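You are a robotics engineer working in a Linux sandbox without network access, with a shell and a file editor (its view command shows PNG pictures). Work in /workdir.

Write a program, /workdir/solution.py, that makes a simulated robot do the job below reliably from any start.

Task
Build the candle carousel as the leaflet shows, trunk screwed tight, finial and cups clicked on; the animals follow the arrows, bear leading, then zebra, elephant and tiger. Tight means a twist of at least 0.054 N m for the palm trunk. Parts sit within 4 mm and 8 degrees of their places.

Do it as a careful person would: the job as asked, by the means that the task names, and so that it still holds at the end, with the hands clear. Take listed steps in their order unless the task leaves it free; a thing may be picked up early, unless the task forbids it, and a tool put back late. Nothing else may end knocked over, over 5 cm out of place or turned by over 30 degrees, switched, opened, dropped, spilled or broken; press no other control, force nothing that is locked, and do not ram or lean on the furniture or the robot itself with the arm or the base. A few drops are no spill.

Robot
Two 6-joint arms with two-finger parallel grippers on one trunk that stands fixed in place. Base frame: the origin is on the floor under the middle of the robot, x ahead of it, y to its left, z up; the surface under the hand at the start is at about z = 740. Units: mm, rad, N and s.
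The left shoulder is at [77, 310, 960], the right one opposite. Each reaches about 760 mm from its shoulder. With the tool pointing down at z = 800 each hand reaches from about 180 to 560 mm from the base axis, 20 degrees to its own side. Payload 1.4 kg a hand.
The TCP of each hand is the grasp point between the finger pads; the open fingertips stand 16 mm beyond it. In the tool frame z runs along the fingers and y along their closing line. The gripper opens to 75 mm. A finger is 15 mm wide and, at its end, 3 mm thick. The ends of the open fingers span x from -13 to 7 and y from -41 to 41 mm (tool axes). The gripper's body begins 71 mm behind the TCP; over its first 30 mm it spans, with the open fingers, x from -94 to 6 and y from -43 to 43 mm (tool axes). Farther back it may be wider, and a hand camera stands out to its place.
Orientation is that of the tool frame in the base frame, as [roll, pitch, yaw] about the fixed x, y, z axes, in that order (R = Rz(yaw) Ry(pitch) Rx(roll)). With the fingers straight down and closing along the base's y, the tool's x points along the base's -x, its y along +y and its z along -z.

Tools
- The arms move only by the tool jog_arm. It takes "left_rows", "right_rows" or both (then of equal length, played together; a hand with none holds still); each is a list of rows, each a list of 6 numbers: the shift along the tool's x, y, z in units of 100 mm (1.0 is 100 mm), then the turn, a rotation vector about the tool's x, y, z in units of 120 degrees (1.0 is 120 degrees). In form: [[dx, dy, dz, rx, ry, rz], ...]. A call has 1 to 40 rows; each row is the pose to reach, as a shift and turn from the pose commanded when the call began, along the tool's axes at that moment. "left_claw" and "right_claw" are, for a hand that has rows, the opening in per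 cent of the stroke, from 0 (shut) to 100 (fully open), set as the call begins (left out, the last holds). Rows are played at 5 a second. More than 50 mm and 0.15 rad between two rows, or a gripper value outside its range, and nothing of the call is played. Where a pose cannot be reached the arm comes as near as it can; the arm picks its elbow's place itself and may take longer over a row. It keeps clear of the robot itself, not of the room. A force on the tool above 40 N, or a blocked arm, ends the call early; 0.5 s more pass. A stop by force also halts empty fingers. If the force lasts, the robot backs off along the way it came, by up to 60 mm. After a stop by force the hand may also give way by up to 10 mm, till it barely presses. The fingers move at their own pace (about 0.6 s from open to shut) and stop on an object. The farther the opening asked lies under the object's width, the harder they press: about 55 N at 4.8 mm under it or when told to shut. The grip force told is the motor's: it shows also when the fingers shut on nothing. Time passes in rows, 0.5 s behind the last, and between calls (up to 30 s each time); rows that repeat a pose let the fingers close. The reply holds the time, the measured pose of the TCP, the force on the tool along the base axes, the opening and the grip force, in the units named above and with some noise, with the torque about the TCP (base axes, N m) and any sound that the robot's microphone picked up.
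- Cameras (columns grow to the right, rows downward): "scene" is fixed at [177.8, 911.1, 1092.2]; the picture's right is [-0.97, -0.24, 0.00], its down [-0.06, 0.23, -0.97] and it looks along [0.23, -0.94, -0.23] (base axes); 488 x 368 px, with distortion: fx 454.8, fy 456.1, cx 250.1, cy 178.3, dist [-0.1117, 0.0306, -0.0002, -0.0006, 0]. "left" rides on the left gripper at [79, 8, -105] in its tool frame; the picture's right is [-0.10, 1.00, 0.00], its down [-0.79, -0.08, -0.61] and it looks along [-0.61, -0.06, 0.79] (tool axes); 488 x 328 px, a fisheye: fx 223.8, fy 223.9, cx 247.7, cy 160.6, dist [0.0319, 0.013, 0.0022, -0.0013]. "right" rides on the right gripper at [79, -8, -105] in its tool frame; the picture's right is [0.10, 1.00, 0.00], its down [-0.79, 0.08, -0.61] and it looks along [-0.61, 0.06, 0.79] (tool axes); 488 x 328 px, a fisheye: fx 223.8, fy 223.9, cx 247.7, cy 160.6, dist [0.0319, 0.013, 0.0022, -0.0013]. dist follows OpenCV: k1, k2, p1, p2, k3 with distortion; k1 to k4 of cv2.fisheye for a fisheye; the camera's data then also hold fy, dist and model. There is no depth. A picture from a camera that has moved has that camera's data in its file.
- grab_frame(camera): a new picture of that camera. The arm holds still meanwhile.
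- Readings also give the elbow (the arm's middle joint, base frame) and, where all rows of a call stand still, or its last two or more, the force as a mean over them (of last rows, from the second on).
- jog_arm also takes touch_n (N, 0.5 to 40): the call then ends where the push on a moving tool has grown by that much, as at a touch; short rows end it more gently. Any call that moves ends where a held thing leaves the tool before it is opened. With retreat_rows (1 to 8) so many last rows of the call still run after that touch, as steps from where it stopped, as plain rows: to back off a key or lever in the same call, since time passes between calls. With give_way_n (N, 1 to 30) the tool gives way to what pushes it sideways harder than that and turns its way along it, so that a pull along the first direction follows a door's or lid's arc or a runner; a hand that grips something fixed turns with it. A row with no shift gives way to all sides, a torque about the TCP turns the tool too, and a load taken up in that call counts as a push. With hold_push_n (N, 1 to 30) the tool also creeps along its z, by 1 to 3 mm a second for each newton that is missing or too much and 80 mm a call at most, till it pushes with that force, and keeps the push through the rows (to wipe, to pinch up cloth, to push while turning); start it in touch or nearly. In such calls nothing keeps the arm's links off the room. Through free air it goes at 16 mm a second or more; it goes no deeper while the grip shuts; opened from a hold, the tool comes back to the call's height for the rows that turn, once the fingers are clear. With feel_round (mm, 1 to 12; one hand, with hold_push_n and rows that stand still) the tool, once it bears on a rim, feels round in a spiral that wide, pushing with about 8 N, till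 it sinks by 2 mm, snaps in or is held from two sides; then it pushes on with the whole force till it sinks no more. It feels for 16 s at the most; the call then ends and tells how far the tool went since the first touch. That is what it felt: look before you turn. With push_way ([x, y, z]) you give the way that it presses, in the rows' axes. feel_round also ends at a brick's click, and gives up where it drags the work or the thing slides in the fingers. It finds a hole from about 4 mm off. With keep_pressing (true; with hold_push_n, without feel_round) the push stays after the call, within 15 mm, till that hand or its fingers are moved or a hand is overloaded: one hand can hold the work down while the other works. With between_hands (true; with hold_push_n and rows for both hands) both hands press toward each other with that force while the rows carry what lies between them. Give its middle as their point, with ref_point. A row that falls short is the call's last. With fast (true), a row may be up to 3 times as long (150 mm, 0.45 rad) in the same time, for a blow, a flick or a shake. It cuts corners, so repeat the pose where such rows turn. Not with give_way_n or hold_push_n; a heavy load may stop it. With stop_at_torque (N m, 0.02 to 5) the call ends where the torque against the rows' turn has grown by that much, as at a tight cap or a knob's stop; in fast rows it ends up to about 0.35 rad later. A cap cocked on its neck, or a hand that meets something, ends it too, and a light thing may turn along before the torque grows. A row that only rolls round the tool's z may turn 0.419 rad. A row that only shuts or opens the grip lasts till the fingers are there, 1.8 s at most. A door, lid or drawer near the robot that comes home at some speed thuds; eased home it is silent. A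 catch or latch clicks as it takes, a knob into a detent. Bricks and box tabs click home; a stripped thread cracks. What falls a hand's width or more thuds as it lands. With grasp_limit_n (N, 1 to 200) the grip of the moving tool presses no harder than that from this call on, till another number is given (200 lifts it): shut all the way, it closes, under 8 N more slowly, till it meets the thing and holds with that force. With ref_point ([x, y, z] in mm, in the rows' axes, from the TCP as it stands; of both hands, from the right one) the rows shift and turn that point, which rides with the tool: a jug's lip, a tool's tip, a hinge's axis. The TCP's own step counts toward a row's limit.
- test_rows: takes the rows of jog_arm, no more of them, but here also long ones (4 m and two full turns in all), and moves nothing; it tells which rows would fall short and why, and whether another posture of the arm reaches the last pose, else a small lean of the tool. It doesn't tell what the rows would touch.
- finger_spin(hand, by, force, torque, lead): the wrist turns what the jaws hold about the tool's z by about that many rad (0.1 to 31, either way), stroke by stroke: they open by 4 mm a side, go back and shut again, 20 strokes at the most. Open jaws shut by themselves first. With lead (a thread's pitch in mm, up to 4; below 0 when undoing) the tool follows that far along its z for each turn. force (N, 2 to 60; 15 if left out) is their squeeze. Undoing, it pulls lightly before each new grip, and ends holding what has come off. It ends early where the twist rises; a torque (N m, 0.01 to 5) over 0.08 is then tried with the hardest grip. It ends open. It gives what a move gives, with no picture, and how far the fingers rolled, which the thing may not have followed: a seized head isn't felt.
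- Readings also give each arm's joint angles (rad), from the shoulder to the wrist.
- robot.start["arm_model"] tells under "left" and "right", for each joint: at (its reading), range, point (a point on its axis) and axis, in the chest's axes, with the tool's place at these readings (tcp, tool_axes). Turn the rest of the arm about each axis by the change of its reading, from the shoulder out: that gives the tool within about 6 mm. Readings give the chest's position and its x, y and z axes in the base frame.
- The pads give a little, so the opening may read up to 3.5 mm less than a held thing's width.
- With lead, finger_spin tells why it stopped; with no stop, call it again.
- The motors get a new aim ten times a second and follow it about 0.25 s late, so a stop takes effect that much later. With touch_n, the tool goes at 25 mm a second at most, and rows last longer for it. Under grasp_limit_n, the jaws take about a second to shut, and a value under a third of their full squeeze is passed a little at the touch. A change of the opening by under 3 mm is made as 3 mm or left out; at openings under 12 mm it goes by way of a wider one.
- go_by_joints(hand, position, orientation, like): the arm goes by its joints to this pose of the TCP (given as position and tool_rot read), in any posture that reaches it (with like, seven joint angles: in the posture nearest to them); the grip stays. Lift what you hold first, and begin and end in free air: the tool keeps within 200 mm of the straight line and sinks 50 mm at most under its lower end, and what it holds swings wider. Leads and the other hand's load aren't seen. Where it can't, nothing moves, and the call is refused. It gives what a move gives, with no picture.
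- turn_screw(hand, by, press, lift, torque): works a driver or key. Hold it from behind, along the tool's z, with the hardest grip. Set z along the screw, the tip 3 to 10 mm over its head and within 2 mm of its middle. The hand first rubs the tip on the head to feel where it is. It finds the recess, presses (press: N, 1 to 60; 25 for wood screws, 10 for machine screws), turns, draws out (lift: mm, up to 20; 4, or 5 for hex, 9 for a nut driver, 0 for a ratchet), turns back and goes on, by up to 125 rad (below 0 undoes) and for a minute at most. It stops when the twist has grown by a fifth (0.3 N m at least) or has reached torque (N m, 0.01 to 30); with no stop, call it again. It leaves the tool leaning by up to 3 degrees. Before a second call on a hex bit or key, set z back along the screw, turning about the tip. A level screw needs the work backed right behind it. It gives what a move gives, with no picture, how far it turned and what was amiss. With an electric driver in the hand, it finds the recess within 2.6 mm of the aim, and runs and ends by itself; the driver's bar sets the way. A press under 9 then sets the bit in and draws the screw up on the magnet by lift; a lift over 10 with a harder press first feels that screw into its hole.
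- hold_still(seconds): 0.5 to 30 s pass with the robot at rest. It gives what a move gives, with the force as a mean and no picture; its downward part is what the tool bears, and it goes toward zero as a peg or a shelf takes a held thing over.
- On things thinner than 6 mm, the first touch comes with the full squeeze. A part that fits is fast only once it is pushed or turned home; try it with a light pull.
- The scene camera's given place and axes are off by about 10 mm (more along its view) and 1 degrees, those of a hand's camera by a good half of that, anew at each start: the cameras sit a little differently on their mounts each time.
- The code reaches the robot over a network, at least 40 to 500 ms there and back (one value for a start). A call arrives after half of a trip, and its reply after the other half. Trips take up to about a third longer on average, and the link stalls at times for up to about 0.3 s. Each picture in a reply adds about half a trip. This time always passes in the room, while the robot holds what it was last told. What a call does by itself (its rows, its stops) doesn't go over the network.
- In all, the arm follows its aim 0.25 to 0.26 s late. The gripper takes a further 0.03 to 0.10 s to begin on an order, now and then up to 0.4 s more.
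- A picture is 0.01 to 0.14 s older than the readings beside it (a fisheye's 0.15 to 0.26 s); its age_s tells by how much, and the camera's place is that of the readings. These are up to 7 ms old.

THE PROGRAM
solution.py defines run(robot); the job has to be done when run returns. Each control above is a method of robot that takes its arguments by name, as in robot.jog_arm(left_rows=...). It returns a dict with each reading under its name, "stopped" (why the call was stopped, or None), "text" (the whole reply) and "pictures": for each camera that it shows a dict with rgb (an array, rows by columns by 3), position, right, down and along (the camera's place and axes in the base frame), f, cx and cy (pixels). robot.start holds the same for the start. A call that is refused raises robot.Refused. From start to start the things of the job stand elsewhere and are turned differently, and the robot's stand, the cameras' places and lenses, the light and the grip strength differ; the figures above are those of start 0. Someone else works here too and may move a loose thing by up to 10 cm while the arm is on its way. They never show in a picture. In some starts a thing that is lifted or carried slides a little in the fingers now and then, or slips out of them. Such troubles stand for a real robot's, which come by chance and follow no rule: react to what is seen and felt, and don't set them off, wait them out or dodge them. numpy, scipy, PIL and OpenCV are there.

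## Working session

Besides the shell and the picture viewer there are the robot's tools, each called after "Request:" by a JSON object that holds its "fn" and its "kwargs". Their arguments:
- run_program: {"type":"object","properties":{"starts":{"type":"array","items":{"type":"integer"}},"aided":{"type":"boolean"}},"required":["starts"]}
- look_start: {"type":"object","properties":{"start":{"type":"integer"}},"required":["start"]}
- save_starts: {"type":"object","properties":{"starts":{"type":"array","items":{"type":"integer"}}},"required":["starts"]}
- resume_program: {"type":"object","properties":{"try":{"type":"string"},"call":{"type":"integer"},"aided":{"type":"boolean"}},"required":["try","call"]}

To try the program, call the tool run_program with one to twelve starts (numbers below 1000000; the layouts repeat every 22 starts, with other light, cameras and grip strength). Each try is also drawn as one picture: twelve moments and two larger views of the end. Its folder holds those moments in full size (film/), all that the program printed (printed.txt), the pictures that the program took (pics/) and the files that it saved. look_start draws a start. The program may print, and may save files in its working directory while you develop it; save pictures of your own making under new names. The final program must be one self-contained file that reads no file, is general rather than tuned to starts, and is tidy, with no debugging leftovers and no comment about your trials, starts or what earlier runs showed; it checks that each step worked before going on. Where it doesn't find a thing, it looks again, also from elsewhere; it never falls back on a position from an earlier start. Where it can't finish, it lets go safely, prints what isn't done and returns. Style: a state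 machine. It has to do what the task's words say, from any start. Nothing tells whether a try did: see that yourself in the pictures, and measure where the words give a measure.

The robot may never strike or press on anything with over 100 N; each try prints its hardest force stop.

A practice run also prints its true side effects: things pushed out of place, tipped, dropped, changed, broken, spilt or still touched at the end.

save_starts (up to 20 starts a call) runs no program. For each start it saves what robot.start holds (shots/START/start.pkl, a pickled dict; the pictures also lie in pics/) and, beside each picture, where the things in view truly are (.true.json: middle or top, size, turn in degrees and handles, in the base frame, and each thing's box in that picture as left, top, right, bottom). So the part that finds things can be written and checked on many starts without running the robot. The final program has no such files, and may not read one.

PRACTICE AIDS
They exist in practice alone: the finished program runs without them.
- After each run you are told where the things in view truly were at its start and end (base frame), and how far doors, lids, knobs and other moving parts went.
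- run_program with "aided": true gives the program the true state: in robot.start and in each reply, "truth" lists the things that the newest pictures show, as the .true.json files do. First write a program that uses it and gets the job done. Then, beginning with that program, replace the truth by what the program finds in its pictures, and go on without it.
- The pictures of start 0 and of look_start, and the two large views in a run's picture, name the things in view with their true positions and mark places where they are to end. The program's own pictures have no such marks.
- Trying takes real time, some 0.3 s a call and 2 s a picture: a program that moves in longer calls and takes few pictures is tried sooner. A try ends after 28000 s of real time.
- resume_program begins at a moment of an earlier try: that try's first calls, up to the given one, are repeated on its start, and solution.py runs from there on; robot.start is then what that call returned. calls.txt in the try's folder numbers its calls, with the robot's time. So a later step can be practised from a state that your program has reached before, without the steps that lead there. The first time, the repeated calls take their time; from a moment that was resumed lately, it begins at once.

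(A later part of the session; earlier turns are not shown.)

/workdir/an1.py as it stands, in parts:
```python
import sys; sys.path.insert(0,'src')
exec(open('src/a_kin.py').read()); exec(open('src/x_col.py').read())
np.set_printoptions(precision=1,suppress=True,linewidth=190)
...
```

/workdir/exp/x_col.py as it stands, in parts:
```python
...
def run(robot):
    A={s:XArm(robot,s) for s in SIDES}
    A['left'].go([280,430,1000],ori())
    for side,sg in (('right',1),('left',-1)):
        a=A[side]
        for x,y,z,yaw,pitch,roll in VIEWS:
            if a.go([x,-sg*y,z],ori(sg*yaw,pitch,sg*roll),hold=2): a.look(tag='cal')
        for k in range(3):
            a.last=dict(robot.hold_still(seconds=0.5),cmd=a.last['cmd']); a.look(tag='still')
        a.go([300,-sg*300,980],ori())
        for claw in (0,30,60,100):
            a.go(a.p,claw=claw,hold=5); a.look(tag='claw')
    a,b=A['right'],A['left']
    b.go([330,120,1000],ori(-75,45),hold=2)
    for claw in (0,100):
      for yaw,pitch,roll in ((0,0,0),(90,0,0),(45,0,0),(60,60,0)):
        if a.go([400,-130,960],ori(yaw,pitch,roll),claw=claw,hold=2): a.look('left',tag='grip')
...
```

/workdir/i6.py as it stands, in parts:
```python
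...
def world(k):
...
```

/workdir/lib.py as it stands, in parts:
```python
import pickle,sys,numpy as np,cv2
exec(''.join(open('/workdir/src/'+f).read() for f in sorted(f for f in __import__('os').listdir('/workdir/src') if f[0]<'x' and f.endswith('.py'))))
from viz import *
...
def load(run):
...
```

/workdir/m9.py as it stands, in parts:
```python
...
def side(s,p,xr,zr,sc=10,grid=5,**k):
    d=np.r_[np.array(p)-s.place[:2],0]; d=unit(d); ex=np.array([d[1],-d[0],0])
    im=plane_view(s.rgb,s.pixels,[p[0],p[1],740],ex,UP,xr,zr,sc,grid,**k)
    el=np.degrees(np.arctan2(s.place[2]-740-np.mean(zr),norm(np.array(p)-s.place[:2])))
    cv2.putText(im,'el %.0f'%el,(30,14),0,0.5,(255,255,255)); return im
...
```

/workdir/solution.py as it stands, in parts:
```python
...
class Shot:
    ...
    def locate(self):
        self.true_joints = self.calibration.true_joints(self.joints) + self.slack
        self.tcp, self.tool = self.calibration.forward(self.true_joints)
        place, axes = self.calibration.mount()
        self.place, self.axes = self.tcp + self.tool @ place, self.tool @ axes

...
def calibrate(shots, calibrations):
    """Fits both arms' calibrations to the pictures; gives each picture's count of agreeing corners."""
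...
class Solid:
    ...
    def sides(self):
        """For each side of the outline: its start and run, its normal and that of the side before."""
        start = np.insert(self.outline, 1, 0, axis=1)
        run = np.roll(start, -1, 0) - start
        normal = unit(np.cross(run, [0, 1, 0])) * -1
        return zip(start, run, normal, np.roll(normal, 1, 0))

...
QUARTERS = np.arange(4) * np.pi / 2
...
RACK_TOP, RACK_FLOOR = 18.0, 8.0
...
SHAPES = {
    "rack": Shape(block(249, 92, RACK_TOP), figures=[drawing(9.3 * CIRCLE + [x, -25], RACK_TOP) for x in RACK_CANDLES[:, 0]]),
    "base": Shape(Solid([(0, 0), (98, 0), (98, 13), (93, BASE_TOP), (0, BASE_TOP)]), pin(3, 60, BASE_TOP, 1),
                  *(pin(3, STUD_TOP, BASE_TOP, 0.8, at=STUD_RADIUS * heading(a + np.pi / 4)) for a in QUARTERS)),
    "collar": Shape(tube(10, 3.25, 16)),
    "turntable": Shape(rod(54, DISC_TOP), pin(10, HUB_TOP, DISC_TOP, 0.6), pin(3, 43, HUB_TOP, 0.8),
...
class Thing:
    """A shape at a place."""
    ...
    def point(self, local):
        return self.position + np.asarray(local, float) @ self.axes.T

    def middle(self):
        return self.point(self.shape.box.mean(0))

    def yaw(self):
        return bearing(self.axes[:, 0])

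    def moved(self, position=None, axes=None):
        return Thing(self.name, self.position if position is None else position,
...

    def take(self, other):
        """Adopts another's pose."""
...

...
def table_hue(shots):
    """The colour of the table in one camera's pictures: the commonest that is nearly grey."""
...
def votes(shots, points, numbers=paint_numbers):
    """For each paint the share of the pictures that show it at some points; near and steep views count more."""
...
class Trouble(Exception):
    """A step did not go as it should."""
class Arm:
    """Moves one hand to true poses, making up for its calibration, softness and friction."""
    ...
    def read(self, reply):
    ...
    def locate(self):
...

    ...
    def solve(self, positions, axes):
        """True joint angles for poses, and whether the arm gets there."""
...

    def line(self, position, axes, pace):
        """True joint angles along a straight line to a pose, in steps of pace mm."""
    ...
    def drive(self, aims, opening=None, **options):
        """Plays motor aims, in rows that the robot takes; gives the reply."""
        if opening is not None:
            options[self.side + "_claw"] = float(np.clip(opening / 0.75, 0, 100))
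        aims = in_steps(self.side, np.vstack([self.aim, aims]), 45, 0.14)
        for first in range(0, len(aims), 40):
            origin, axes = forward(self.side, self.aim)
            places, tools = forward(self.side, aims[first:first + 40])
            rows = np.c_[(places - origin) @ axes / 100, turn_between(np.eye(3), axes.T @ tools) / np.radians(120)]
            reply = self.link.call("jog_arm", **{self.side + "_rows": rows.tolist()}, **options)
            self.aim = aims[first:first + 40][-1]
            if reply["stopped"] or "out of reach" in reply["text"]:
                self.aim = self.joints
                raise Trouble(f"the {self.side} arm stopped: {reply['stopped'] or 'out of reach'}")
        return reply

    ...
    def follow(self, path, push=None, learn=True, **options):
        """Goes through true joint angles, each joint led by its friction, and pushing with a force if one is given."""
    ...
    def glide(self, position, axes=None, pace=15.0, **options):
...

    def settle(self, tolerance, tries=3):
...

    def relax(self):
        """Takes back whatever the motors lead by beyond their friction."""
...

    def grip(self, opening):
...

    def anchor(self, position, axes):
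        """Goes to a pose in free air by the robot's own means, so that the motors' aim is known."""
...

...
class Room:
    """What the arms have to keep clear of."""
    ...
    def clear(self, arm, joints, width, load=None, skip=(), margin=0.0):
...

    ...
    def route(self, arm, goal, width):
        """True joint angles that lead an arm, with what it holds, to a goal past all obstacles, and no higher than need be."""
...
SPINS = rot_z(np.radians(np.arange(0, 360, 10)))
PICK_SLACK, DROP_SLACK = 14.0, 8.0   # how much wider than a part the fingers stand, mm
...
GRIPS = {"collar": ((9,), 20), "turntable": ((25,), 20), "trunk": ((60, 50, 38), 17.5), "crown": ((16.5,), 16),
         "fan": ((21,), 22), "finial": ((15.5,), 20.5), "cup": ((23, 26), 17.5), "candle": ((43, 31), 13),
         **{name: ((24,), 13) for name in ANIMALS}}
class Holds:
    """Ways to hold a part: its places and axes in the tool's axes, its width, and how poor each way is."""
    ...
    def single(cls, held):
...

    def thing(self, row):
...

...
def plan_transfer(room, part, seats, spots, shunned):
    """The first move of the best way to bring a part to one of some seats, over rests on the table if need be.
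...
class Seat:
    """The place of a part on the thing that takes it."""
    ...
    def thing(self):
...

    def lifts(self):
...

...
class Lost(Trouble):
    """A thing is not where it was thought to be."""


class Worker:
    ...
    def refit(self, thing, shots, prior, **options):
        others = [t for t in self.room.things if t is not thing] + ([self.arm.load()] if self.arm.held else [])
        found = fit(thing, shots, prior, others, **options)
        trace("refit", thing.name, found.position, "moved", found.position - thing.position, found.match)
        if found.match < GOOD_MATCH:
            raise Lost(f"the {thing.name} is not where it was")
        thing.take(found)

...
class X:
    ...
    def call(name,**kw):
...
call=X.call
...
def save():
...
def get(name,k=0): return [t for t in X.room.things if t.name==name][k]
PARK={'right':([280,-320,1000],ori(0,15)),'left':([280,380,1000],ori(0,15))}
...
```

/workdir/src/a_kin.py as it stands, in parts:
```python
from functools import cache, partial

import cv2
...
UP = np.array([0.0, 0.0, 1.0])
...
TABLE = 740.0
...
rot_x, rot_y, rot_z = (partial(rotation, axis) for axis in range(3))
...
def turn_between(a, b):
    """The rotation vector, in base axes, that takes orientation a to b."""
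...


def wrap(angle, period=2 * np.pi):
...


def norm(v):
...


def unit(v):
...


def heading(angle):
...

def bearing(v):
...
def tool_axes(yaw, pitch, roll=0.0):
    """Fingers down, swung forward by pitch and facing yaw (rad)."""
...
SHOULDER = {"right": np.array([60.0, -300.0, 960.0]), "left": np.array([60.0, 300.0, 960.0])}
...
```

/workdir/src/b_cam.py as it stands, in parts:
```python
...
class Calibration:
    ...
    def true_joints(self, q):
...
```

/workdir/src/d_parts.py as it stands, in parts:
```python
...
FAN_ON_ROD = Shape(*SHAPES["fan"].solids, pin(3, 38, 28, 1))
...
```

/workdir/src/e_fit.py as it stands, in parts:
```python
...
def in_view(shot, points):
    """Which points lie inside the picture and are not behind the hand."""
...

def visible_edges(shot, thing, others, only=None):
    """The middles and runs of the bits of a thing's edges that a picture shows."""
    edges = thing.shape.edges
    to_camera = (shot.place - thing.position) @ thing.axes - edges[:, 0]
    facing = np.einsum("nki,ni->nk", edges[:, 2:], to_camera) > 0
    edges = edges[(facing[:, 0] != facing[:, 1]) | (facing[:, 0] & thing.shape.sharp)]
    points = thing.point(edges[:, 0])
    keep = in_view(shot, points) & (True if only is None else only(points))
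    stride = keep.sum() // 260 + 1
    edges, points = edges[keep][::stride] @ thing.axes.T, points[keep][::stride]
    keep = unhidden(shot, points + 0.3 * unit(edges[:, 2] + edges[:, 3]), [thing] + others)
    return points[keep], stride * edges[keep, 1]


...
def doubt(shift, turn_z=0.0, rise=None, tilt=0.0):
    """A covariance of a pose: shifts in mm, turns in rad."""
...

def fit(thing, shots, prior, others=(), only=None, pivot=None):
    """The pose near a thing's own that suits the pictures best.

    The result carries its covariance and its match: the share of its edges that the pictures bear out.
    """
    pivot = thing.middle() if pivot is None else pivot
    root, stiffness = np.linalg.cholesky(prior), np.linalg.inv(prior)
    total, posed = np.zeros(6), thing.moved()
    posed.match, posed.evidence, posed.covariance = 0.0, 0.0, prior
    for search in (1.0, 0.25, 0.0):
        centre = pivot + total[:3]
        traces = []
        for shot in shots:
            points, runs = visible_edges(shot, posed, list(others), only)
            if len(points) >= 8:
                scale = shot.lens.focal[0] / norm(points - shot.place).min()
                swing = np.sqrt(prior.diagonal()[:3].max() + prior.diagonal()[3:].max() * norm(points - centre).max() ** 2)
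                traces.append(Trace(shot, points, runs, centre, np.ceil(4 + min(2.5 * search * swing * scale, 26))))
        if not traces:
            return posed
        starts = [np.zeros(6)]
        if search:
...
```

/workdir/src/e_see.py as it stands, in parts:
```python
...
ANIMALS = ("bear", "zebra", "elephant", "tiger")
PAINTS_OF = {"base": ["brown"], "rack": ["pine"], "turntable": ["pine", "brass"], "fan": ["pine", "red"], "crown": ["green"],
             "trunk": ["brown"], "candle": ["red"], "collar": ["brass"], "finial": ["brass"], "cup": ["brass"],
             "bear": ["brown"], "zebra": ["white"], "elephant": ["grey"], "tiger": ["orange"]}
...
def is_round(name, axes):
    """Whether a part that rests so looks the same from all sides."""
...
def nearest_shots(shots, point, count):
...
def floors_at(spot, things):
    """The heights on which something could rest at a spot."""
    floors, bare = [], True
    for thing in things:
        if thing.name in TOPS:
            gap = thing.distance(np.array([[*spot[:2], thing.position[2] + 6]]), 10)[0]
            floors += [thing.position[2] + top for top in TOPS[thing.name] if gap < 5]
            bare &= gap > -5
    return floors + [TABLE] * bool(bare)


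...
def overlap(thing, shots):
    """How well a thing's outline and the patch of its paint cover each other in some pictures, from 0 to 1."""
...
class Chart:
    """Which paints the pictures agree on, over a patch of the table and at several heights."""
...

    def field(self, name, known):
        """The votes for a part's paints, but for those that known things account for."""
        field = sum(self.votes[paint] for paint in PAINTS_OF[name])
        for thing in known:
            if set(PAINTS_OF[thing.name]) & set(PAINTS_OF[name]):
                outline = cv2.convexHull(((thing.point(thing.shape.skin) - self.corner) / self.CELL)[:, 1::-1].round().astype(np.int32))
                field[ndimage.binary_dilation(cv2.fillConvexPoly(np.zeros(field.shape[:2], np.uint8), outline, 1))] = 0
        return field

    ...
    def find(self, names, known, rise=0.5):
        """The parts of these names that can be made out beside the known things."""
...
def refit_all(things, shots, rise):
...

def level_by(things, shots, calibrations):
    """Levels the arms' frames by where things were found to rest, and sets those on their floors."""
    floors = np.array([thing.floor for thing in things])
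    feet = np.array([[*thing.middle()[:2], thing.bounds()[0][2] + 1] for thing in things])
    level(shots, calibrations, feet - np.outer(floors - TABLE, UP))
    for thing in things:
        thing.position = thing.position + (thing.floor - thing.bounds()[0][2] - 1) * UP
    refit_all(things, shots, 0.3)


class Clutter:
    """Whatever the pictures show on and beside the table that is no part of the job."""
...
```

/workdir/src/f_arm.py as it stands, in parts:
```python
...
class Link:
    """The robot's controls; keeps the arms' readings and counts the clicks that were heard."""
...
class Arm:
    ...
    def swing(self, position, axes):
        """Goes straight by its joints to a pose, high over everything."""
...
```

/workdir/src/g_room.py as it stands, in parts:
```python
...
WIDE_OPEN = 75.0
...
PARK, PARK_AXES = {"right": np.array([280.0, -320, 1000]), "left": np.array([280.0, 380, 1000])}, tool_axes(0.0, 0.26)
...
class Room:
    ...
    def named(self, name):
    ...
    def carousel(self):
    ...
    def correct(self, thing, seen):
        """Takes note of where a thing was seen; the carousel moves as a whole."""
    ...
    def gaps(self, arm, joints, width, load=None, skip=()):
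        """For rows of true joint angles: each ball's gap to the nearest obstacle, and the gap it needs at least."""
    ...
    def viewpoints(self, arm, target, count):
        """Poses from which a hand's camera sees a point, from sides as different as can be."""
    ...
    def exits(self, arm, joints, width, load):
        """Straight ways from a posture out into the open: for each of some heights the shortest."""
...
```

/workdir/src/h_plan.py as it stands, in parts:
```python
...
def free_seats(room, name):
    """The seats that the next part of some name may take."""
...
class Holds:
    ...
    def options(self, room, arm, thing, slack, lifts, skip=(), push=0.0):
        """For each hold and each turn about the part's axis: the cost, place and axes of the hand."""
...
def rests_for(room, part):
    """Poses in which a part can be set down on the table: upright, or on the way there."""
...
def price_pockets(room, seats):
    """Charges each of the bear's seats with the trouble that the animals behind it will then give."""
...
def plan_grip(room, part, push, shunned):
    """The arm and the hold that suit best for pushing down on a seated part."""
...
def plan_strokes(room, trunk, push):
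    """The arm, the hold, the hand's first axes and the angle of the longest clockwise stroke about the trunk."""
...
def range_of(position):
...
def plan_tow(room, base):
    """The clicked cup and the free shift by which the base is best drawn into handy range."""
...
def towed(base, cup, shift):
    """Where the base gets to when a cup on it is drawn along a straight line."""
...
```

```bash
cd /workdir
cat >> src/e_fit.py <<'E'


def best_fit(guesses, shots, others=(), pivot=None):
    """Fits poses, each with its doubt; a later one has to suit clearly better to be taken."""
    best = None
    for pose, prior in guesses:
        seen = fit(pose, shots, prior, others, pivot)
        if best is None or seen.match > best.match + 0.05:
            best = seen
    return best
E
python3 - <<'E'
def sub(f,a,b):
    s=open('/workdir/src/'+f).read(); assert s.count(a)==1,(f,a,s.count(a)); open('/workdir/src/'+f,'w').write(s.replace(a,b))
sub('e_fit.py','def visible_edges(shot, thing, others, only=None):','def visible_edges(shot, thing, others):')
sub('e_fit.py','keep = in_view(shot, points) & (True if only is None else only(points))','keep = in_view(shot, points)')
sub('e_fit.py','others=(), only=None, pivot=None','others=(), pivot=None')
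sub('e_fit.py','list(others), only)','list(others))')
sub('a_kin.py','from functools import cache, partial\n','''"""Builds the candle carousel.

The hands' cameras survey the table, which also calibrates the arms.  A state machine then takes the
leaflet's steps in turn: it plans a hold, picks the part, sets it on its seat, fastens it and checks it.
"""
from collections import Counter
from functools import cache, partial
''')
E
cat > src/j_stock.py <<'E'

# ------------------------------------------------- keeping track of things

GOOD_MATCH = 0.45
BIG_THINGS = (["base", "rack"], ["turntable"], ["fan", "crown"])
SMALL_THINGS = (["trunk"] + ["candle"] * 4, [*ANIMALS, "collar", "finial"] + ["cup"] * 4)
HOST_DOUBT = {"base": doubt(2, 0.03, 0.6), "turntable": doubt(1.5, 0.08, 0.6), "trunk": doubt(1.5, 0, 0.6, 0.006),
              "fan": doubt(1.5, 0, 0.6), "cup": doubt(1.5, 0, 0.6), "finial": doubt(1.5, 0, 0.8)}
PROUD = {"trunk": 4.0, "finial": 1.0, "cup": 2.0}   # the parts that get fastened, and how high they stand until then


class Lost(Trouble):
    """A thing is not where it was thought to be."""

    def __init__(self, thing):
        super().__init__(f"the {thing.name} is not where it was")
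        self.thing = thing


def others(room, thing):
    """All that could hide a thing."""
    return [other for other in room.things if other is not thing] + [arm.load() for arm in room.arms if arm.held]


def sight(room, thing, shots):
    """Where some pictures show a thing that should be near its known place, or None."""
    if thing in room.carousel():
        due = thing.moved(thing.position + UP * (not thing.fast) * PROUD.get(thing.name, 0))
        guesses = [(due, HOST_DOUBT[thing.name]), (due, 9 * HOST_DOUBT[thing.name])]
    else:
        spin = 0.0 if is_round(thing.name, thing.axes) else 0.05
        guesses = [(thing, doubt(2.5, spin, 0.6, 0.03 * (thing.axes[2, 2] < 0.999))), (thing, doubt(4, 3 * spin, 2, 0.15))]
        if thing.name in ANIMALS:
            guesses += [(thing.moved(thing.point([shift, 0, 0]), thing.axes @ rot_z(np.pi)), guesses[0][1]) for shift in (0, 5)]
    seen = best_fit(guesses, shots, others(room, thing))
    trace("sight", thing.name, seen.position, "moved", seen.position - thing.position, np.degrees(turn_between(thing.axes, seen.axes)), seen.match, overlap(seen, shots))
    return seen if seen.match > GOOD_MATCH and (thing in room.carousel() or overlap(seen, shots) > 0.15) else None


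def relocate(room, thing, shots):
    """Takes note of where some pictures show a thing, and gives that pose."""
    seen = sight(room, thing, shots)
    if seen is None:
        raise Lost(thing)
    room.correct(thing, seen)
    return seen


def sight_on_seat(room, part, seat, shots):
    """The pose in which some pictures show a part on or over a seat, or None, and whether it sits well there."""
    due = seat.thing(relocate(room, seat.host, shots))
    proud = (not part.fast) * PROUD.get(part.name, 0)
    spin = 0.0 if is_round(part.name, due.axes) else 0.1
    guesses = [(due.moved(due.position + proud * UP), doubt(0.7, spin / 2, 1.0, 0.008))]
    guesses += [(due.moved(due.position + height * UP), doubt(2.5, spin, 4, 0.1)) for height in np.arange(3, seat.depth + 4, 9)]
    seen = best_fit(guesses, shots, others(room, part))
    offset, twist = seen.position - due.position, turn_between(due.axes, seen.axes) * [1, 1, part.name in ANIMALS]
    trace("on seat", part.name, offset, np.degrees(twist), seen.match, "evidence", seen.evidence)
    if seen.match < GOOD_MATCH:
        return None, False
    return seen, norm(offset[:2]) < 3 and offset[2] < 2.7 + proud and norm(twist) < 0.11


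def follow_turntable(room, shots):
    """Takes note of how far the turntable has turned, going by its animals' paints, and gives that angle."""
    turntable, angles = room.named("turntable")[0], np.radians(np.arange(-180, 180, 2))
    scores = np.zeros(len(angles))
    for animal in room.carousel():
        if animal.name in ANIMALS[1:]:
            body = animal.point([[x, 0, z] for x in (-12, -6, 0, 6, 11) for z in (23, 28)]) - turntable.position
            scores += votes(shots, turntable.position + body @ rot_z(angles).mT)[PAINTS_OF[animal.name][0]].mean(1)
    angle = angles[ndimage.gaussian_filter1d(scores, 4, mode="wrap").argmax()] if scores.max() > 0.2 else 0.0
    room.correct(turntable, turntable.moved(axes=rot_z(angle) @ turntable.axes))
    trace("turntable turned", np.degrees(angle), scores.max())
    return angle


def take_stock(room, chart, groups, rise=0.5):
    """Adds the missing things that a chart shows, and follows those that it shows to have moved."""
    def is_gone(thing):
        shots = nearest_shots(chart.shots, thing.middle(), 4)
        return chart.covers(thing.middle()) and len(shots) > 1 and sight(room, thing, shots) is None

    for group in groups:
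        gone = [thing for thing in room.things if thing.name in group and thing not in room.carousel() and is_gone(thing)]
        known = [thing for thing in room.things if thing not in gone]
        wanted = list((Counter(group) - Counter(thing.name for thing in known)).elements())
        for seen in chart.find(wanted, known, rise) if wanted else ():
            trace("found", seen.name, seen.position, seen.axes[:, 2], seen.match, seen.score)
            room.things.append(seen)
            if len(room.named(seen.name)) > group.count(seen.name):
                room.things.remove(next(thing for thing in room.named(seen.name) if thing in gone))
E
cat > src/k_hand.py <<'E'

# ------------------------------------------------------ picking and placing

PECKS = np.array([[0, 0, 0], [0, 0, 0]] + [radius * heading(2.4 * k) for k, radius in enumerate(np.linspace(1.0, 2.5, 6))])
FRESH_GRIP = np.diag([0.8, 0.4, 0.8, 0.01, 0.03, 0.01]) ** 2   # doubts about a held part, in the tool's axes
STEADY_GRIP = np.diag([0.5, 0.3, 0.5, 0.01, 0.02, 0.01]) ** 2
SLID_GRIP = np.diag([3.0, 0.4, 3.0, 0.02, 0.2, 0.02]) ** 2


class Hand:
    """The moves of one arm with the parts."""

    def __init__(self, arm, room):
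        self.arm, self.room = arm, room

    def go(self, position, axes, opening=None):
        """Goes to a pose by a free way, with the fingers no wider on the way than they need be."""
        arm = self.arm
        goal, reached = arm.solve(position, axes)
        if not reached:
            raise Trouble(f"the {arm.side} hand cannot reach {np.round(position)}")
        if opening is not None and opening < arm.width - 3:
            arm.grip(opening)
        path = self.room.route(arm, goal, max(arm.width, opening or 0))
        arm.follow(path, learn=len(path) < 12)
        if opening is not None and opening > arm.width + 3:
            arm.grip(opening)

    def park(self):
        if norm(self.arm.tcp - PARK[self.arm.side]) > 30:
            self.go(PARK[self.arm.side], PARK_AXES)
            self.arm.anchor()

    def side_views(self, position, axes, opening=None):
        """Yields pictures from both sides of a pose, as far as there is room."""
        arm = self.arm
        across = unit(axes[:, 1] * [1, 1, 0])
        across = across if across @ (arm.tcp - position) > 0 else -across
        inward = unit((SHOULDER[arm.side] - position) * [1, 1, 0])
        steps = [[side, up, pull] for side in (45, 30) for up in (30, 55, 10) for pull in (0, 35)]
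        for way in (across, -across):
            places = position + steps @ np.array([way, UP, inward])
            joints, usable = arm.solve(places, axes[None])
            usable &= self.room.clear(arm, joints, opening or arm.width, arm.held, margin=8)
            if usable.any():
                self.go(places[usable.argmax()], axes, opening)
                yield arm.look()

    def views(self, position, axes, opening=None):
        """Pictures from both sides of a pose, and then from the pose itself."""
        shots = list(self.side_views(position, axes, opening))
        self.go(position, axes, opening)
        return shots + [self.arm.look()]

    def views_of(self, target, count):
        """Pictures of a point from farther off and from several sides."""
        shots = []
        for position, axes in self.room.viewpoints(self.arm, target, count):
            self.go(position, axes, WIDE_OPEN)
            shots.append(self.arm.look())
        return shots

    def pose_for(self, held, thing, slack, lifts, spins=SPINS):
        """The handiest pose in which the hand has a part, held so, at a place."""
        costs, places, tools = (a[0] for a in Holds.single(held, spins).options(self.room, self.arm, thing, slack, lifts))
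        if not np.isfinite(costs.min()):
            raise Trouble(f"no room for the {self.arm.side} hand at the {thing.name}")
        return places[costs.argmin()], tools[costs.argmin()]

    def look_in_hand(self, shot, prior):
        """Finds how the held part sits in the fingers."""
        held, to_room = self.arm.held, np.kron(np.eye(2), shot.tool)
        due = held.moved(shot.tcp + shot.tool @ held.position, shot.tool @ held.axes)
        seen = best_fit([(due, to_room @ p @ to_room.T) for p in (prior, SLID_GRIP)], [shot], pivot=shot.tcp + 6 * shot.tool[:, 2])
        trace("in hand", self.arm.width, (seen.position - due.position) @ shot.tool, np.degrees(turn_between(due.axes, seen.axes)) @ shot.tool, seen.match)
        shot.held = due  # DBG
        if seen.match > GOOD_MATCH:
            held.take(seen.moved((seen.position - shot.tcp) @ shot.tool, shot.tool.T @ seen.axes))

    def close_on(self, held, opening):
        """Shuts the fingers, and makes sure that they have met the part."""
        self.arm.grip(0)
        if not held.width - 6 < self.arm.width < held.width + 3:
            width = self.arm.width
            self.arm.grip(opening)
            raise Trouble(f"the fingers shut to {width:.0f} mm on the {held.name}")

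    def grasp(self, part, held, slack, lifts, spins=SPINS):
        """Looks at a part from near by and grips it; notes in held how it then sits, and gives its pose as seen."""
        arm, opening = self.arm, held.width + slack
        position, axes = self.pose_for(held, part, slack, lifts, spins)
        seen = relocate(self.room, part, self.views(position + lifts[-1] * UP, axes, opening))
        position, axes = self.pose_for(held, part, slack, lifts, spins)
        position = position + seen.position - part.position
        if norm(turn_between(axes, arm.goal[1])) > 0.1 or norm((position - arm.tcp)[:2]) > 6:
            self.go(position + lifts[-1] * UP, axes)
        arm.glide(position + 12 * UP, axes)
        arm.glide(position)
        arm.settle(0.8)
        tcp, tool = arm.tcp, arm.tool
        self.close_on(held, opening)
        trace("gripped", part.name, tcp - position, arm.width, arm.tcp - tcp, yp(tool))
        planned = axes.T @ part.axes
        held.position = held.position + ((seen.position - tcp) @ tool - held.position) * [1, 0, 1]
        held.axes = rot_y(turn_between(planned, tool.T @ part.axes)[1]) @ planned
        return seen

    def pick(self, part, held):
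        arm = self.arm
        self.grasp(part, held, PICK_SLACK, LIFTS)
        arm.held = held
        self.room.things.remove(part)
        arm.glide(arm.tcp + LIFTS[-1] * UP, pace=8)
        self.look_in_hand(arm.look(), FRESH_GRIP)

    def release(self):
        """Lets go of the held part, and gives it at its place in the room."""
        arm = self.arm
        arm.relax()
        part, opening, arm.held = arm.load(), arm.held.width + DROP_SLACK, None
        self.room.things.append(part)
        arm.grip(opening)
        return part

    def set_down(self, rest):
        """Sets the held part on the table, and gives it there."""
        arm = self.arm
        position, axes = self.pose_for(arm.held, rest, DROP_SLACK, LIFTS)
        rest = rest.moved(axes=axes @ arm.held.axes)
        self.go(position + LIFTS[-1] * UP, axes)
        self.look_in_hand(arm.look(), STEADY_GRIP)
        position, axes = self.pose_for(arm.held, rest, DROP_SLACK, LIFTS, SPINS[:1])
        arm.glide(position + 8 * UP, axes)
        arm.glide(position - 0.5 * UP, pace=4)
        part = self.release()
        part.take(rest.moved(np.r_[part.position[:2], rest.position[2]]))
        arm.glide(position + LIFTS[-1] * UP)
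        return part

    def insert(self, seat):
        """Brings the held part over its seat, tries it there till it goes in, and lowers it as far as the hand has room."""
        arm, need = self.arm, min(seat.depth - seat.slide, 8)
        spins = rot_z(QUARTERS) if seat.name == "turntable" else SPINS
        for offset in PECKS:
            position, axes = self.pose_for(arm.held, seat.thing(), DROP_SLACK, seat.lifts, spins)
            spin = seat.thing().axes.T @ axes @ arm.held.axes
            shots = self.views(position + seat.lifts[-1] * UP, axes)
            host = relocate(self.room, seat.host, shots)
            self.look_in_hand(shots[-1], STEADY_GRIP)
            planned, axes = axes, seat.thing(host).axes @ spin @ arm.held.axes.T
            if norm(turn_between(planned, axes)) > 0.12:
                continue
            touch = host.point(seat.position + seat.depth * UP) - axes @ arm.held.position + offset
            arm.glide(touch + 9 * UP, axes)
            arm.glide(touch + 3 * UP, pace=6)
            arm.settle(0.6)
            before = arm.tcp - touch  # DBG
            arm.glide(touch - (need + 2) * UP, pace=4, learn=False)
            trace("peck", seat.name, yp(axes), offset, before, "to", arm.tcp - touch, arm.force, "IN" if touch[2] - arm.tcp[2] > need / 2 + 0.5 else "MISS")
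            if touch[2] - arm.tcp[2] > need / 2 + 0.5:
                return self.lower(touch[2] - seat.depth)
            arm.glide(touch + 14 * UP, pace=6, learn=False)
        raise Trouble(f"the {seat.name} does not go in")

    def lower(self, height):
        """Goes straight down toward a height, as far as the hand has room."""
        arm = self.arm
        start = np.r_[arm.tcp[:2], arm.goal[0][2]]
        if start[2] > height + 1:
            places = np.linspace(start, np.r_[start[:2], height], int((start[2] - height) / 5) + 2)[1:]
            path, free = arm.solve(places, arm.goal[1][None])
            free = np.logical_and.accumulate(free & self.room.clear(arm, path, arm.held.width + DROP_SLACK))
            if free.any():
                arm.follow(path[free], learn=False)
            trace("lowered to", arm.tcp[2] - height, arm.force)

    def swivel(self, centre, angle, push=0.0):
        """Turns the hand about an upright axis."""
        position, axes = self.arm.goal
        swings = rot_z(np.linspace(0, angle, int(abs(angle) / 0.11) + 2))
        self.arm.follow(self.arm.solve(centre + swings @ (position - centre), swings @ axes)[0], push, learn=False)

    def leave(self, part, opening):
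        """Opens, rises from a seated part, and gives pictures of it."""
        arm = self.arm
        if arm.width < opening - 3:
            arm.relax()
            arm.grip(opening)
        rise = max(part.seat.lifts[-1] - max(arm.tcp[2] - part.position[2] - GRIPS[part.name][0][0], 0), 12)
        arm.glide(arm.tcp + rise * UP, pace=10)
        return [arm.look(), *self.side_views(*arm.goal)]
E
cat > src/m_main.py <<'E'

# ------------------------------------------------------------ the state machine

STEPS = {"collar": 1, "turntable": 1, **dict.fromkeys(ANIMALS, 1), "trunk": 1, "crown": 1, "fan": 1, "finial": 1,
         "cup": 4, "candle": 4}
CLICK_PUSHES = {"finial": (22.0, 28.0, 32.0), "cup": (27.0, 34.0, 34.0)}   # N
RUNNING_PUSH = 7.0    # N; keeps the turntable still while the trunk's thread runs
TIGHT_PUSH = 24.0     # N; under it the turntable turns along only at a twist of some 0.09 N m
PATIENCE = 12         # attempts at one step

# The left hand's poses for the survey (x, y, z, and yaw, pitch and roll in degrees); the right hand mirrors them.
TOUR = np.array([(290, 330, 960, 0, -12, 0), (420, 330, 950, 0, 0, 0), (550, 320, 950, 0, 22, 0), (520, 200, 960, -20, 30, 25),
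                 (400, 230, 950, -80, 5, 0), (300, 130, 950, -30, -5, 0), (430, 110, 960, -25, 8, -20), (550, 100, 960, -20, 42, 0),
                 (420, 170, 950, 30, 18, 15), (370, 170, 960, 70, 5, -10), (330, 270, 1000, 0, 30, -25),
                 (300, 20, 1000, -35, 25, 20), (400, 0, 980, -60, 35, 0), (470, 260, 1090, 0, 35, 0)], float)
TABLE_LOW, TABLE_HIGH = np.array([140.0, -600]), np.array([800.0, 300])
SEARCH_SPOTS = np.array([(x, y, TABLE) for y in (-390, -220, -20, 150) for x in (290, 450, 620)])


class Builder:
    """Each state is a method that gives the next state; any trouble leads to recover."""

    def __init__(self, robot):
        self.link = Link(robot)
        self.room = Room(self.link.arms)
        self.hands = {arm.side: Hand(arm, self.room) for arm in self.link.arms}
        self.hand = self.hands["right"]   # the one at work
        self.part = self.held = self.target = self.trouble = None
        self.last_seen, self.shunned, self.attempts, self.inspections = None, [], 0, 0

    def run(self):
        state = self.survey
        while state:
            try:
                state = state()
            except Trouble as trouble:
                print(f"{state.__name__}: {trouble}")
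                self.trouble, self.attempts = trouble, self.attempts + 1
                state = self.recover if self.attempts < PATIENCE else self.finish

    def put_to_work(self, side):
        if self.hand is not self.hands[side]:
            self.hand.park()
        self.hand = self.hands[side]
        return self.hand

    def look_at(self, point, count):
        return self.put_to_work("left" if point[1] > 0 else "right").views_of(point, count)

    def step_done(self):
        self.shunned, self.attempts = [], 0
        return self.choose

    def survey(self):
        """Pictures the table with both hands, calibrates the arms by these pictures and finds the things."""
        room, shots = self.room, []
        calibrations = [arm.calibration for arm in room.arms]
        for arm in room.arms:
            arm.anchor()
            arm.swing(PARK[arm.side], PARK_AXES)
        for arm, mirror in zip(room.arms, (-1, 1)):
            for pose in TOUR * [1, mirror, 1, mirror, 1, mirror]:
                arm.swing(pose[:3], tool_axes(*np.radians(pose[3:])))
                shots.append(arm.look())
            arm.swing(PARK[arm.side], PARK_AXES)
        calibrate(shots, calibrations)
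        for calibration in calibrations:
            calibration.table_hue = table_hue([shot for shot in shots if shot.side == calibration.side])
        room.things = []
        take_stock(room, Chart(shots, TABLE_LOW, TABLE_HIGH), BIG_THINGS, rise=3)
        if not (room.named("base") and room.named("rack")):
            raise Trouble("the base or the rack is not in sight")
        level_by(room.things, shots, calibrations)
        take_stock(room, Chart(shots, TABLE_LOW, TABLE_HIGH), SMALL_THINGS)
        refit_all(room.things, shots, 2.5)
        level_by(room.things, shots, calibrations)
        room.clutter = Clutter(shots, room.things)
        for arm in room.arms:
            arm.locate()
            arm.anchor()
        return self.step_done()

    def choose(self):
        """Takes up the first of the leaflet's steps that is not done."""
        room, base = self.room, self.room.named("base")[0]
        if self.attempts >= PATIENCE:
            return self.finish
        for name, count in STEPS.items():
            seated = [part for part in room.named(name) if part.seat]
            loose = [part for part in room.named(name) if not part.seat]
            self.part = next((part for part in seated if name in PROUD and not part.fast), None)
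            if self.part:
                return self.screw if name == "trunk" else self.click
            if len(seated) < count:
                if name == "cup" and len(seated) >= 2 and range_of(base.position) > FAR_RANGE and norm(plan_tow(room, base)[1]):
                    return self.tow
                if len(seated) + len(loose) < count and (self.last_seen is not None or not loose):
                    return self.search
                self.part = min(loose, key=lambda part: norm(part.position - base.position))
                return self.plan
        return self.inspect

    def plan(self):
        seats = free_seats(self.room, self.part.name)
        if self.part.name == "bear" and len(seats) > 1:
            price_pockets(self.room, seats)
        arm, self.held, self.target = plan_transfer(self.room, self.part, seats, self.shunned)
        self.put_to_work(arm.side)
        return self.pick

    def pick(self):
        self.hand.pick(self.part, self.held)
        return self.insert if isinstance(self.target, Seat) else self.set_down

    def set_down(self):
        self.hand.set_down(self.target)
        self.held, self.attempts = None, self.attempts + 1
        return self.choose

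    def insert(self):
        clicks = self.link.clicks
        self.hand.insert(self.target)
        self.part = self.hand.release()
        self.seat_part(self.target)
        self.part.fast = self.link.clicks > clicks and self.part.name in CLICK_PUSHES
        return self.verify

    def seat_part(self, seat):
        part = self.part
        if part.name == "turntable":
            seat.yaw = part.yaw() - seat.host.yaw()
        if part.name == "fan":
            part.shape = FAN_ON_ROD
        part.seat = seat
        part.take(seat.thing())

    def unseat(self, part, seen):
        """Takes a part that does not sit well for a loose one, or for missing if it was not seen."""
        part.seat, part.fast, part.shape = None, False, SHAPES[part.name]
        if seen is None:
            raise Lost(part)
        part.take(seen)
        raise Trouble(f"the {part.name} does not sit well")

    def verify(self):
        """Lets go of a seated part and sees that it sits well, looking twice if need be."""
        part = self.part
        shots = self.hand.leave(part, self.held.width + DROP_SLACK)
        seen, sits = sight_on_seat(self.room, part, part.seat, shots)
        if not sits:
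            seen, sits = sight_on_seat(self.room, part, part.seat, self.hand.views_of(part.middle(), 4))
        if not sits:
            self.unseat(part, seen)
        self.held = None
        return self.step_done()

    def click(self):
        """Grips a seated cup or finial anew and pushes it down till it is heard to click."""
        pushes = CLICK_PUSHES[self.part.name]
        arm, self.held = plan_grip(self.room, self.part, pushes[-1], self.shunned)
        self.put_to_work(arm.side).grasp(self.part, self.held, DROP_SLACK, (0, 14))
        clicks = self.link.clicks
        for push in pushes:
            arm.follow(np.tile(arm.true_joints, (5, 1)), push)
            trace("pushed", push, arm.tcp - arm.goal[0], arm.force, self.link.clicks - clicks)
            if self.link.clicks > clicks:
                self.part.fast = True
                return self.verify
        raise Trouble(f"the {self.part.name} does not click")

    def screw(self):
        """Runs the trunk down, stroke by stroke, then turns on under a hard push till the turntable goes along."""
        arm, self.held, axes, angle = plan_strokes(self.room, self.part, TIGHT_PUSH)
        hand, opening = self.put_to_work(arm.side), self.held.width + PICK_SLACK
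        centre = hand.grasp(self.part, self.held, PICK_SLACK, LIFTS, (self.part.axes.T @ axes @ self.held.axes)[None]).position
        push = RUNNING_PUSH
        for _ in range(int(14 * np.pi / angle)):
            follow_turntable(self.room, [arm.look()])
            hand.swivel(centre, -angle, push)
            arm.grip(opening)
            hand.swivel(centre, angle)
            went_along = follow_turntable(self.room, [arm.look()]) < -angle / 2
            if went_along and push == TIGHT_PUSH:
                self.part.fast = True
                return self.verify
            push = TIGHT_PUSH if went_along else push
            arm.settle(1.0, 1)
            hand.close_on(self.held, opening)
        raise Trouble("the trunk does not get tight")

    def tow(self):
        """Draws the carousel nearer by a clicked cup, so that the far studs come within reach."""
        room, base = self.room, self.room.named("base")[0]
        self.attempts += 1
        self.part, shift = plan_tow(room, base)
        arm, self.held = plan_grip(room, self.part, 0.0, self.shunned)
        hand = self.put_to_work(arm.side)
        hand.grasp(self.part, self.held, DROP_SLACK, (0, 14))
        start, path = arm.tcp, arm.line(arm.tcp + shift, arm.goal[1], 6)
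        free = np.logical_and.accumulate(room.clear(arm, path, arm.width + DROP_SLACK, skip=room.carousel()))
        if not free.any():
            raise Trouble("no room to draw the carousel nearer")
        arm.follow(path[free], learn=False)
        arm.relax()
        trace("towed", shift, arm.tcp - start, free.mean())
        room.correct(base, towed(base, self.part, (arm.tcp - start) * [1, 1, 0]))
        relocate(room, base, hand.leave(self.part, self.held.width + DROP_SLACK))
        self.held = None
        return self.choose

    def search(self):
        """Looks for what is missing: around the place where it was last seen, else all over the table."""
        room, place, self.last_seen = self.room, self.last_seen, None
        count = len(room.things)
        if place is not None:
            spot = np.r_[place[:2], TABLE + 10]
            take_stock(room, Chart(self.look_at(spot, 4), spot[:2] - 170, spot[:2] + 170), BIG_THINGS + SMALL_THINGS)
        else:
            shots = [shot for spot in SEARCH_SPOTS for shot in self.look_at(spot, 2 + self.attempts % 2)]
            take_stock(room, Chart(shots, TABLE_LOW, TABLE_HIGH), BIG_THINGS + SMALL_THINGS)
            self.attempts += 3 * (len(room.things) == count)
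        return self.choose

    def find_carousel(self):
        """Finds the base anew, and how far the turntable has turned."""
        room, base = self.room, self.room.named("base")[0]
        shots = self.look_at(base.point([0, 0, 40]), 5)
        loose = [thing for thing in room.things if thing not in room.carousel()]
        seen = sight(room, base, shots) or next(iter(Chart(shots, base.position[:2] - 230, base.position[:2] + 230).find(["base"], loose)), None)
        if seen is None:
            raise Lost(base)
        room.correct(base, seen.moved(axes=rot_z(base.yaw() + wrap(seen.yaw() - base.yaw(), np.pi / 2))))
        for turntable in room.named("turntable"):
            if turntable.seat:
                follow_turntable(room, shots)
                guesses = [(turntable.moved(axes=rot_z(angle) @ turntable.axes), doubt(1, 0.1, 0.6)) for angle in (0, -0.3, 0.3, -0.6, 0.6)]
                room.correct(turntable, best_fit(guesses, shots, others(room, turntable)))
        return self.choose

    def recover(self):
        """Frees the hand after a trouble, and takes note of what has gone astray."""
        room, arm, lost = self.room, self.hand.arm, getattr(self.trouble, "thing", None)
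        if room.clutter is None:
            return self.survey
        self.link.call("hold_still", seconds=0.5)
        if self.held and not lost:
            self.shunned.append((arm.side, self.held))
        if arm.held and arm.width < arm.held.width - 6:
            print(f"the {arm.held.name} has slipped out of the fingers")
            self.last_seen, arm.held = arm.load().middle(), None
        self.free_hand()
        self.held = None
        if lost in room.carousel():
            return self.find_carousel
        if lost in room.things:
            room.things.remove(lost)
            self.last_seen = lost.middle()
        return self.choose

    def free_hand(self):
        """Sets a held part down where that is easiest, or opens the fingers."""
        room, arm = self.room, self.hand.arm
        if arm.held:
            rests = rests_for(room, self.part) + [self.part]
            costs = [Holds.single(arm.held).options(room, arm, rest, DROP_SLACK, LIFTS)[0].min()
                     + norm(rest.position - arm.tcp) / 100 + 5 * (rest.axes[2, 2] < 0.9) for rest in rests]
            self.hand.set_down(rests[np.argmin(costs)])
        elif self.held and arm.width < self.held.width + 3:
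            arm.relax()
            arm.grip(self.held.width + DROP_SLACK)

    def inspect(self):
        """Looks the finished carousel over."""
        room = self.room
        self.inspections += 1
        if self.inspections > 3:
            return self.finish
        shots = self.look_at(room.named("base")[0].point([0, 0, 70]), 5)
        relocate(room, room.named("base")[0], shots)
        for part in room.carousel():
            if part.name in ("cup", "candle", "finial", "fan"):
                sight_on_seat(room, part, part.seat, shots)
        return self.finish

    def finish(self):
        """Takes the hands clear, and tells what is left undone."""
        for step in (self.free_hand, self.hand.park) if self.room.clutter else ():
            try:
                step()
            except Trouble as trouble:
                print(f"finish: {trouble}")
        done = Counter(part.name for part in self.room.things if part.seat and (part.fast or part.name not in PROUD))
        undone = Counter(STEPS) - done
        print("not done: " + ", ".join(undone.elements()) if undone else "the carousel is built")


def run(robot):
    Builder(robot).run()
E
python3 - <<'E'
def sub(f,a,b):
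    s=open('/workdir/src/'+f).read(); assert s.count(a)==1,(f,a,s.count(a)); open('/workdir/src/'+f,'w').write(s.replace(a,b))
sub('e_see.py','''    def field(self, name, known):''','''    def covers(self, point):
        return (point[:2] > self.corner[:2] + 15).all() and (point[:2] < self.grid[-1, -1, 0, :2] - 15).all()

    def field(self, name, known):''')
E
cat > src/x_debug.py <<'E'


# ---- debugging harness
import pickle,time,os,json,traceback,sys
np.set_printoptions(precision=1,suppress=True,linewidth=220)
class X: calls=0; truth={}; all=None; log=None; shots=[]; B=None; t=0; state=''
def trace(*w):
    if X.log: print('  %d'%X.calls,*[('%.2f'%x if isinstance(x,float) else x) for x in w],file=X.log,flush=True)
_print=print
def print(*w,**k):
    _print(*w,**k)
    if not k and X.log: _print('!! %d'%X.calls,*w,file=X.log,flush=True)
def yp(R): return '%d/%d'%(np.degrees(bearing(np.cross(R[:,1],UP))),np.degrees(np.arctan2(-R[2,0],-R[2,2])))
class Spy:
    def __init__(s,robot): s.r=robot; s.start=robot.start; s.Refused=robot.Refused
    def __getattr__(s,name):
        def f(**kw):
            r=getattr(s.r,name)(**kw); X.calls+=1; X.t=r.get('t',X.t)
            if r.get('truth'): X.all=r['truth']
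            if r.get('stopped') or r.get('heard') or 'out of reach' in r.get('text',''): trace('CALL',name,r.get('stopped'),r.get('heard'),[l for l in r['text'].split('\n') if 'reach' in l])
            return r
        return f
_look=Arm.look
def look(a):
    sh=_look(a); sh.call=X.calls; sh.truth=X.all; sh.state=X.state; sh.held=a.load() if a.held else None; sh.pic=len(X.shots)
    X.shots.append(dict(side=sh.side,joints=sh.joints,width=sh.width,tag=X.state,call=X.calls,truth=X.all,slack=sh.slack,held=flat(sh.held) if sh.held else None,things=[(t.name,t.position,t.axes) for t in X.B.room.things])); np.save('s%03d.npy'%X.calls,sh.rgb); return sh
Arm.look=look
def flat(t,things=()):
    d={k:v for k,v in vars(t).items() if k not in('shape','seat')}
    if t.seat: d['seat']={**vars(t.seat),'host':things.index(t.seat.host)}
    return d
def unflat(ds):
    T=[Thing(d['name'],d['position']) for d in ds]
    for t,d in zip(T,ds):
        vars(t).update(d)
        if d.get('seat'):
            t.seat=Seat.__new__(Seat); vars(t.seat).update(d['seat']); t.seat.host=T[d['seat']['host']]
            if t.name=='fan': t.shape=FAN_ON_ROD
    return T
def dump(B):
    room=B.room
    pickle.dump(dict(calls=X.calls,things=[flat(t,room.things) for t in room.things],clutter=(room.clutter.heights,room.clutter.front),side=B.hand.arm.side,last_seen=B.last_seen,
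        arms=[{k:(vars(v) if k=='calibration' else v) for k,v in vars(a).items() if k not in('link','held')} for a in room.arms]),open('m%d.pkl'%X.calls,'wb'))
def restore(room,d):
    room.things=unflat(d['things']); C=room.clutter=Clutter.__new__(Clutter); C.heights,C.front=d['clutter']
    zs=np.arange(C.CORNER[2],C.END[2],C.CELL); C.field=np.float32(ndimage.distance_transform_edt(zs-TABLE>C.heights[...,None])-0.5)*C.CELL
    for a,v in zip(room.arms,d['arms']): v=dict(v); vars(a.calibration).update(v.pop('calibration')); vars(a).update(v)
def run(robot):
    X.log=open('log.txt','w'); B=X.B=Builder(Spy(robot)); opt=json.load(open('/workdir/opt.json')); t0=time.process_time()
    def spy(name):
        f=getattr(B,name)
        def g():
            X.state=name
            if name=='choose':
                dump(B)
                if opt.get('until') and sum(bool(p.seat) and (p.fast or p.name not in PROUD) for p in B.room.things)>=opt['until']: return None
            else: _print('%d t%.0f cpu%.0f'%(X.calls,X.t,time.process_time()-t0),name.upper(),B.part.name if B.part else '',file=X.log,flush=True)
            return f()
        g.__name__=name; setattr(B,name,g)
    for n in 'survey choose plan pick set_down insert verify click screw tow search find_carousel recover inspect finish'.split(): spy(n)
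    if robot.start['t']>5:
        d=pickle.load(open('/workdir/runs/%s.pkl'%opt['resume'],'rb')); restore(B.room,d); X.calls=d['calls']; B.hand=B.hands[d['side']]; B.last_seen=d['last_seen']; B.survey=B.choose
    try: B.run()
    except Exception: _print(traceback.format_exc(),file=X.log); raise
    finally:
        pickle.dump((X.shots,{a.side:vars(a.calibration) for a in B.room.arms}),open('shots2.pkl','wb')); trace('END t%.0f cpu%.0f'%(X.t,time.process_time()-t0))
E
cat > mk.sh <<'E'
#!/bin/bash
cd /workdir
if [ "$1" = final ]; then cat src/[a-w]_*.py | grep -v '^ *trace(' | grep -v '# DBG$' > solution.py; else cat src/[a-w]_*.py src/x_debug.py $2 > solution.py; fi
python3 -m py_compile solution.py && echo built $(wc -l < solution.py)
E
echo '{}' > opt.json; ./mk.sh dbg
python3 - <<'E'
s=open('/workdir/lib.py').read()
s=s.replace("if f[0]<'x' and f.endswith('.py'))))","if f.endswith('.py'))))\nRACK_CANDLES = np.array([[x, 25.0, RACK_FLOOR] for x in (-102.5, -52.5, -2.5, 47.5)])")
open('/workdir/lib.py','w').write(s)
E
cat > i8.py <<'E'
from i6 import *
import time
# dry run of the planner
X.log=None
for k in map(int,sys.argv[1:]):
    room=world(k); room.clutter=room.clutter[0]; out=[]; t0=time.time(); base=room.named('base')[0]
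    for a in room.arms: a.locate()
    def mv(arm,p,R,w):
        q,ok=arm.solve(p,R); room.route(arm,q,w); arm.true_joints=q; arm.tcp,arm.tool=p,R
    for name,count in STEPS.items():
      for i in range(count):
        try:
            if name=='cup' and i>=2 and range_of(base.position)>FAR_RANGE:
                cup,shift=plan_tow(room,base); room.correct(base,towed(base,cup,shift)); out.append('TOW%s>%d'%(shift[:2].astype(int),range_of(base.position)))
            for hop in range(4):
                part=min([p for p in room.named(name) if not p.seat],key=lambda p:norm(p.position-base.position)); seats=free_seats(room,name)
                if name=='bear': price_pockets(room,seats)
                arm,held,stop=plan_transfer(room,part,seats,[]); H=Hand(arm,room); hs=Holds.single(held)
                c0=hs.options(room,arm,part,PICK_SLACK,LIFTS)[0].min(); p,R=H.pose_for(held,part,PICK_SLACK,LIFTS); mv(arm,p+25*UP,R,held.width+14); room.things.remove(part); arm.held=held
                seat=isinstance(stop,Seat); tg=stop.thing() if seat else stop; lifts=stop.lifts if seat else LIFTS
                c1=hs.options(room,arm,tg,DROP_SLACK,lifts)[0].min(); p,R=H.pose_for(held,tg,DROP_SLACK,lifts); mv(arm,p+lifts[-1]*UP,R,held.width); arm.held=None
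                part=tg.moved(); room.things.append(part); s='%s%s%.0f>%.0f'%(name[:3] if hop==0 else '+',arm.side[0].upper(),c0,c1)+('' if seat else 'r')
                if name in('cup','candle') and seat: s+='(%s)'%yp(R).split('/')[1]
                if seat:
                    part.seat=stop; part.fast=True
                    if name=='fan': part.shape=FAN_ON_ROD
                    if name=='trunk': a2,h,ax,ang=plan_strokes(room,part,24); s+='[%s %d]'%(yp(ax),np.degrees(ang))
                    if name in CLICK_PUSHES: a2,h=plan_grip(room,part,CLICK_PUSHES[name][-1],[]); s+='[%s%s]'%(a2.side[0],yp(h.axes.T).split('/')[1])
                out.append(s); mv(arm,PARK[arm.side],PARK_AXES,held.width+8)
                if seat: break
        except Trouble as e:
            out.append('***%s: %s'%(name,e)); room.arms[0].held=room.arms[1].held=None
            if name!='cup' and name!='candle': break
      else: continue
      break
    print('L%d %.0fs'%(k,time.time()-t0),' '.join(out),flush=True)
E
export OMP_NUM_THREADS=1 OPENBLAS_NUM_THREADS=1; python3 i8.py 0 4 5
```

```text
built 2280
L0 1s ***collar: no way for the right hand
L4 0s ***collar: no way for the right hand
L5 0s ***collar: no way for the right hand
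```

```bash
cd /workdir; export OMP_NUM_THREADS=1 OPENBLAS_NUM_THREADS=1; cat > i9.py <<'E'
from i6 import *
room=world(0); room.clutter=room.clutter[0]; a=room.arms[0]; a.locate()
g,l=room.gaps(a,a.true_joints[None],34); print(g.min(),g.argmin(),g.shape,g[0,-14:])
part=room.named('collar')[0]; arm,held,stop=plan_transfer(room,part,free_seats(room,'collar'),[]); H=Hand(arm,room); p,R=H.pose_for(held,part,14,LIFTS); print(p,yp(R))
q=arm.solve(p+25*UP,R)[0]; g,l=room.gaps(a,q[None],34); print(g.min(),g.argmin(),g[0,-14:])
print([None if x is None else len(x) for x in room.exits(a,a.true_joints,34,None)]); print([None if x is None else len(x) for x in room.exits(a,q,34,None)])
E
python3 i9.py
```

```text
-46.0 159 (1, 161) [ 20.    20.    20.    20.    20.    20.    20.    20.    20.    20.    20.   -17.02 -46.   -46.  ]
[383.62  11.44 759.86] 39/10
14.587650299072266 2 [20. 20. 20. 20. 20. 20. 20. 20. 20. 20. 20. 20. 20. 20.]
[None, None, None, None, None, None, None, None, None, None]
[2, 4, 7, 9, 12, 14, 17, 20, 22, 26]
```

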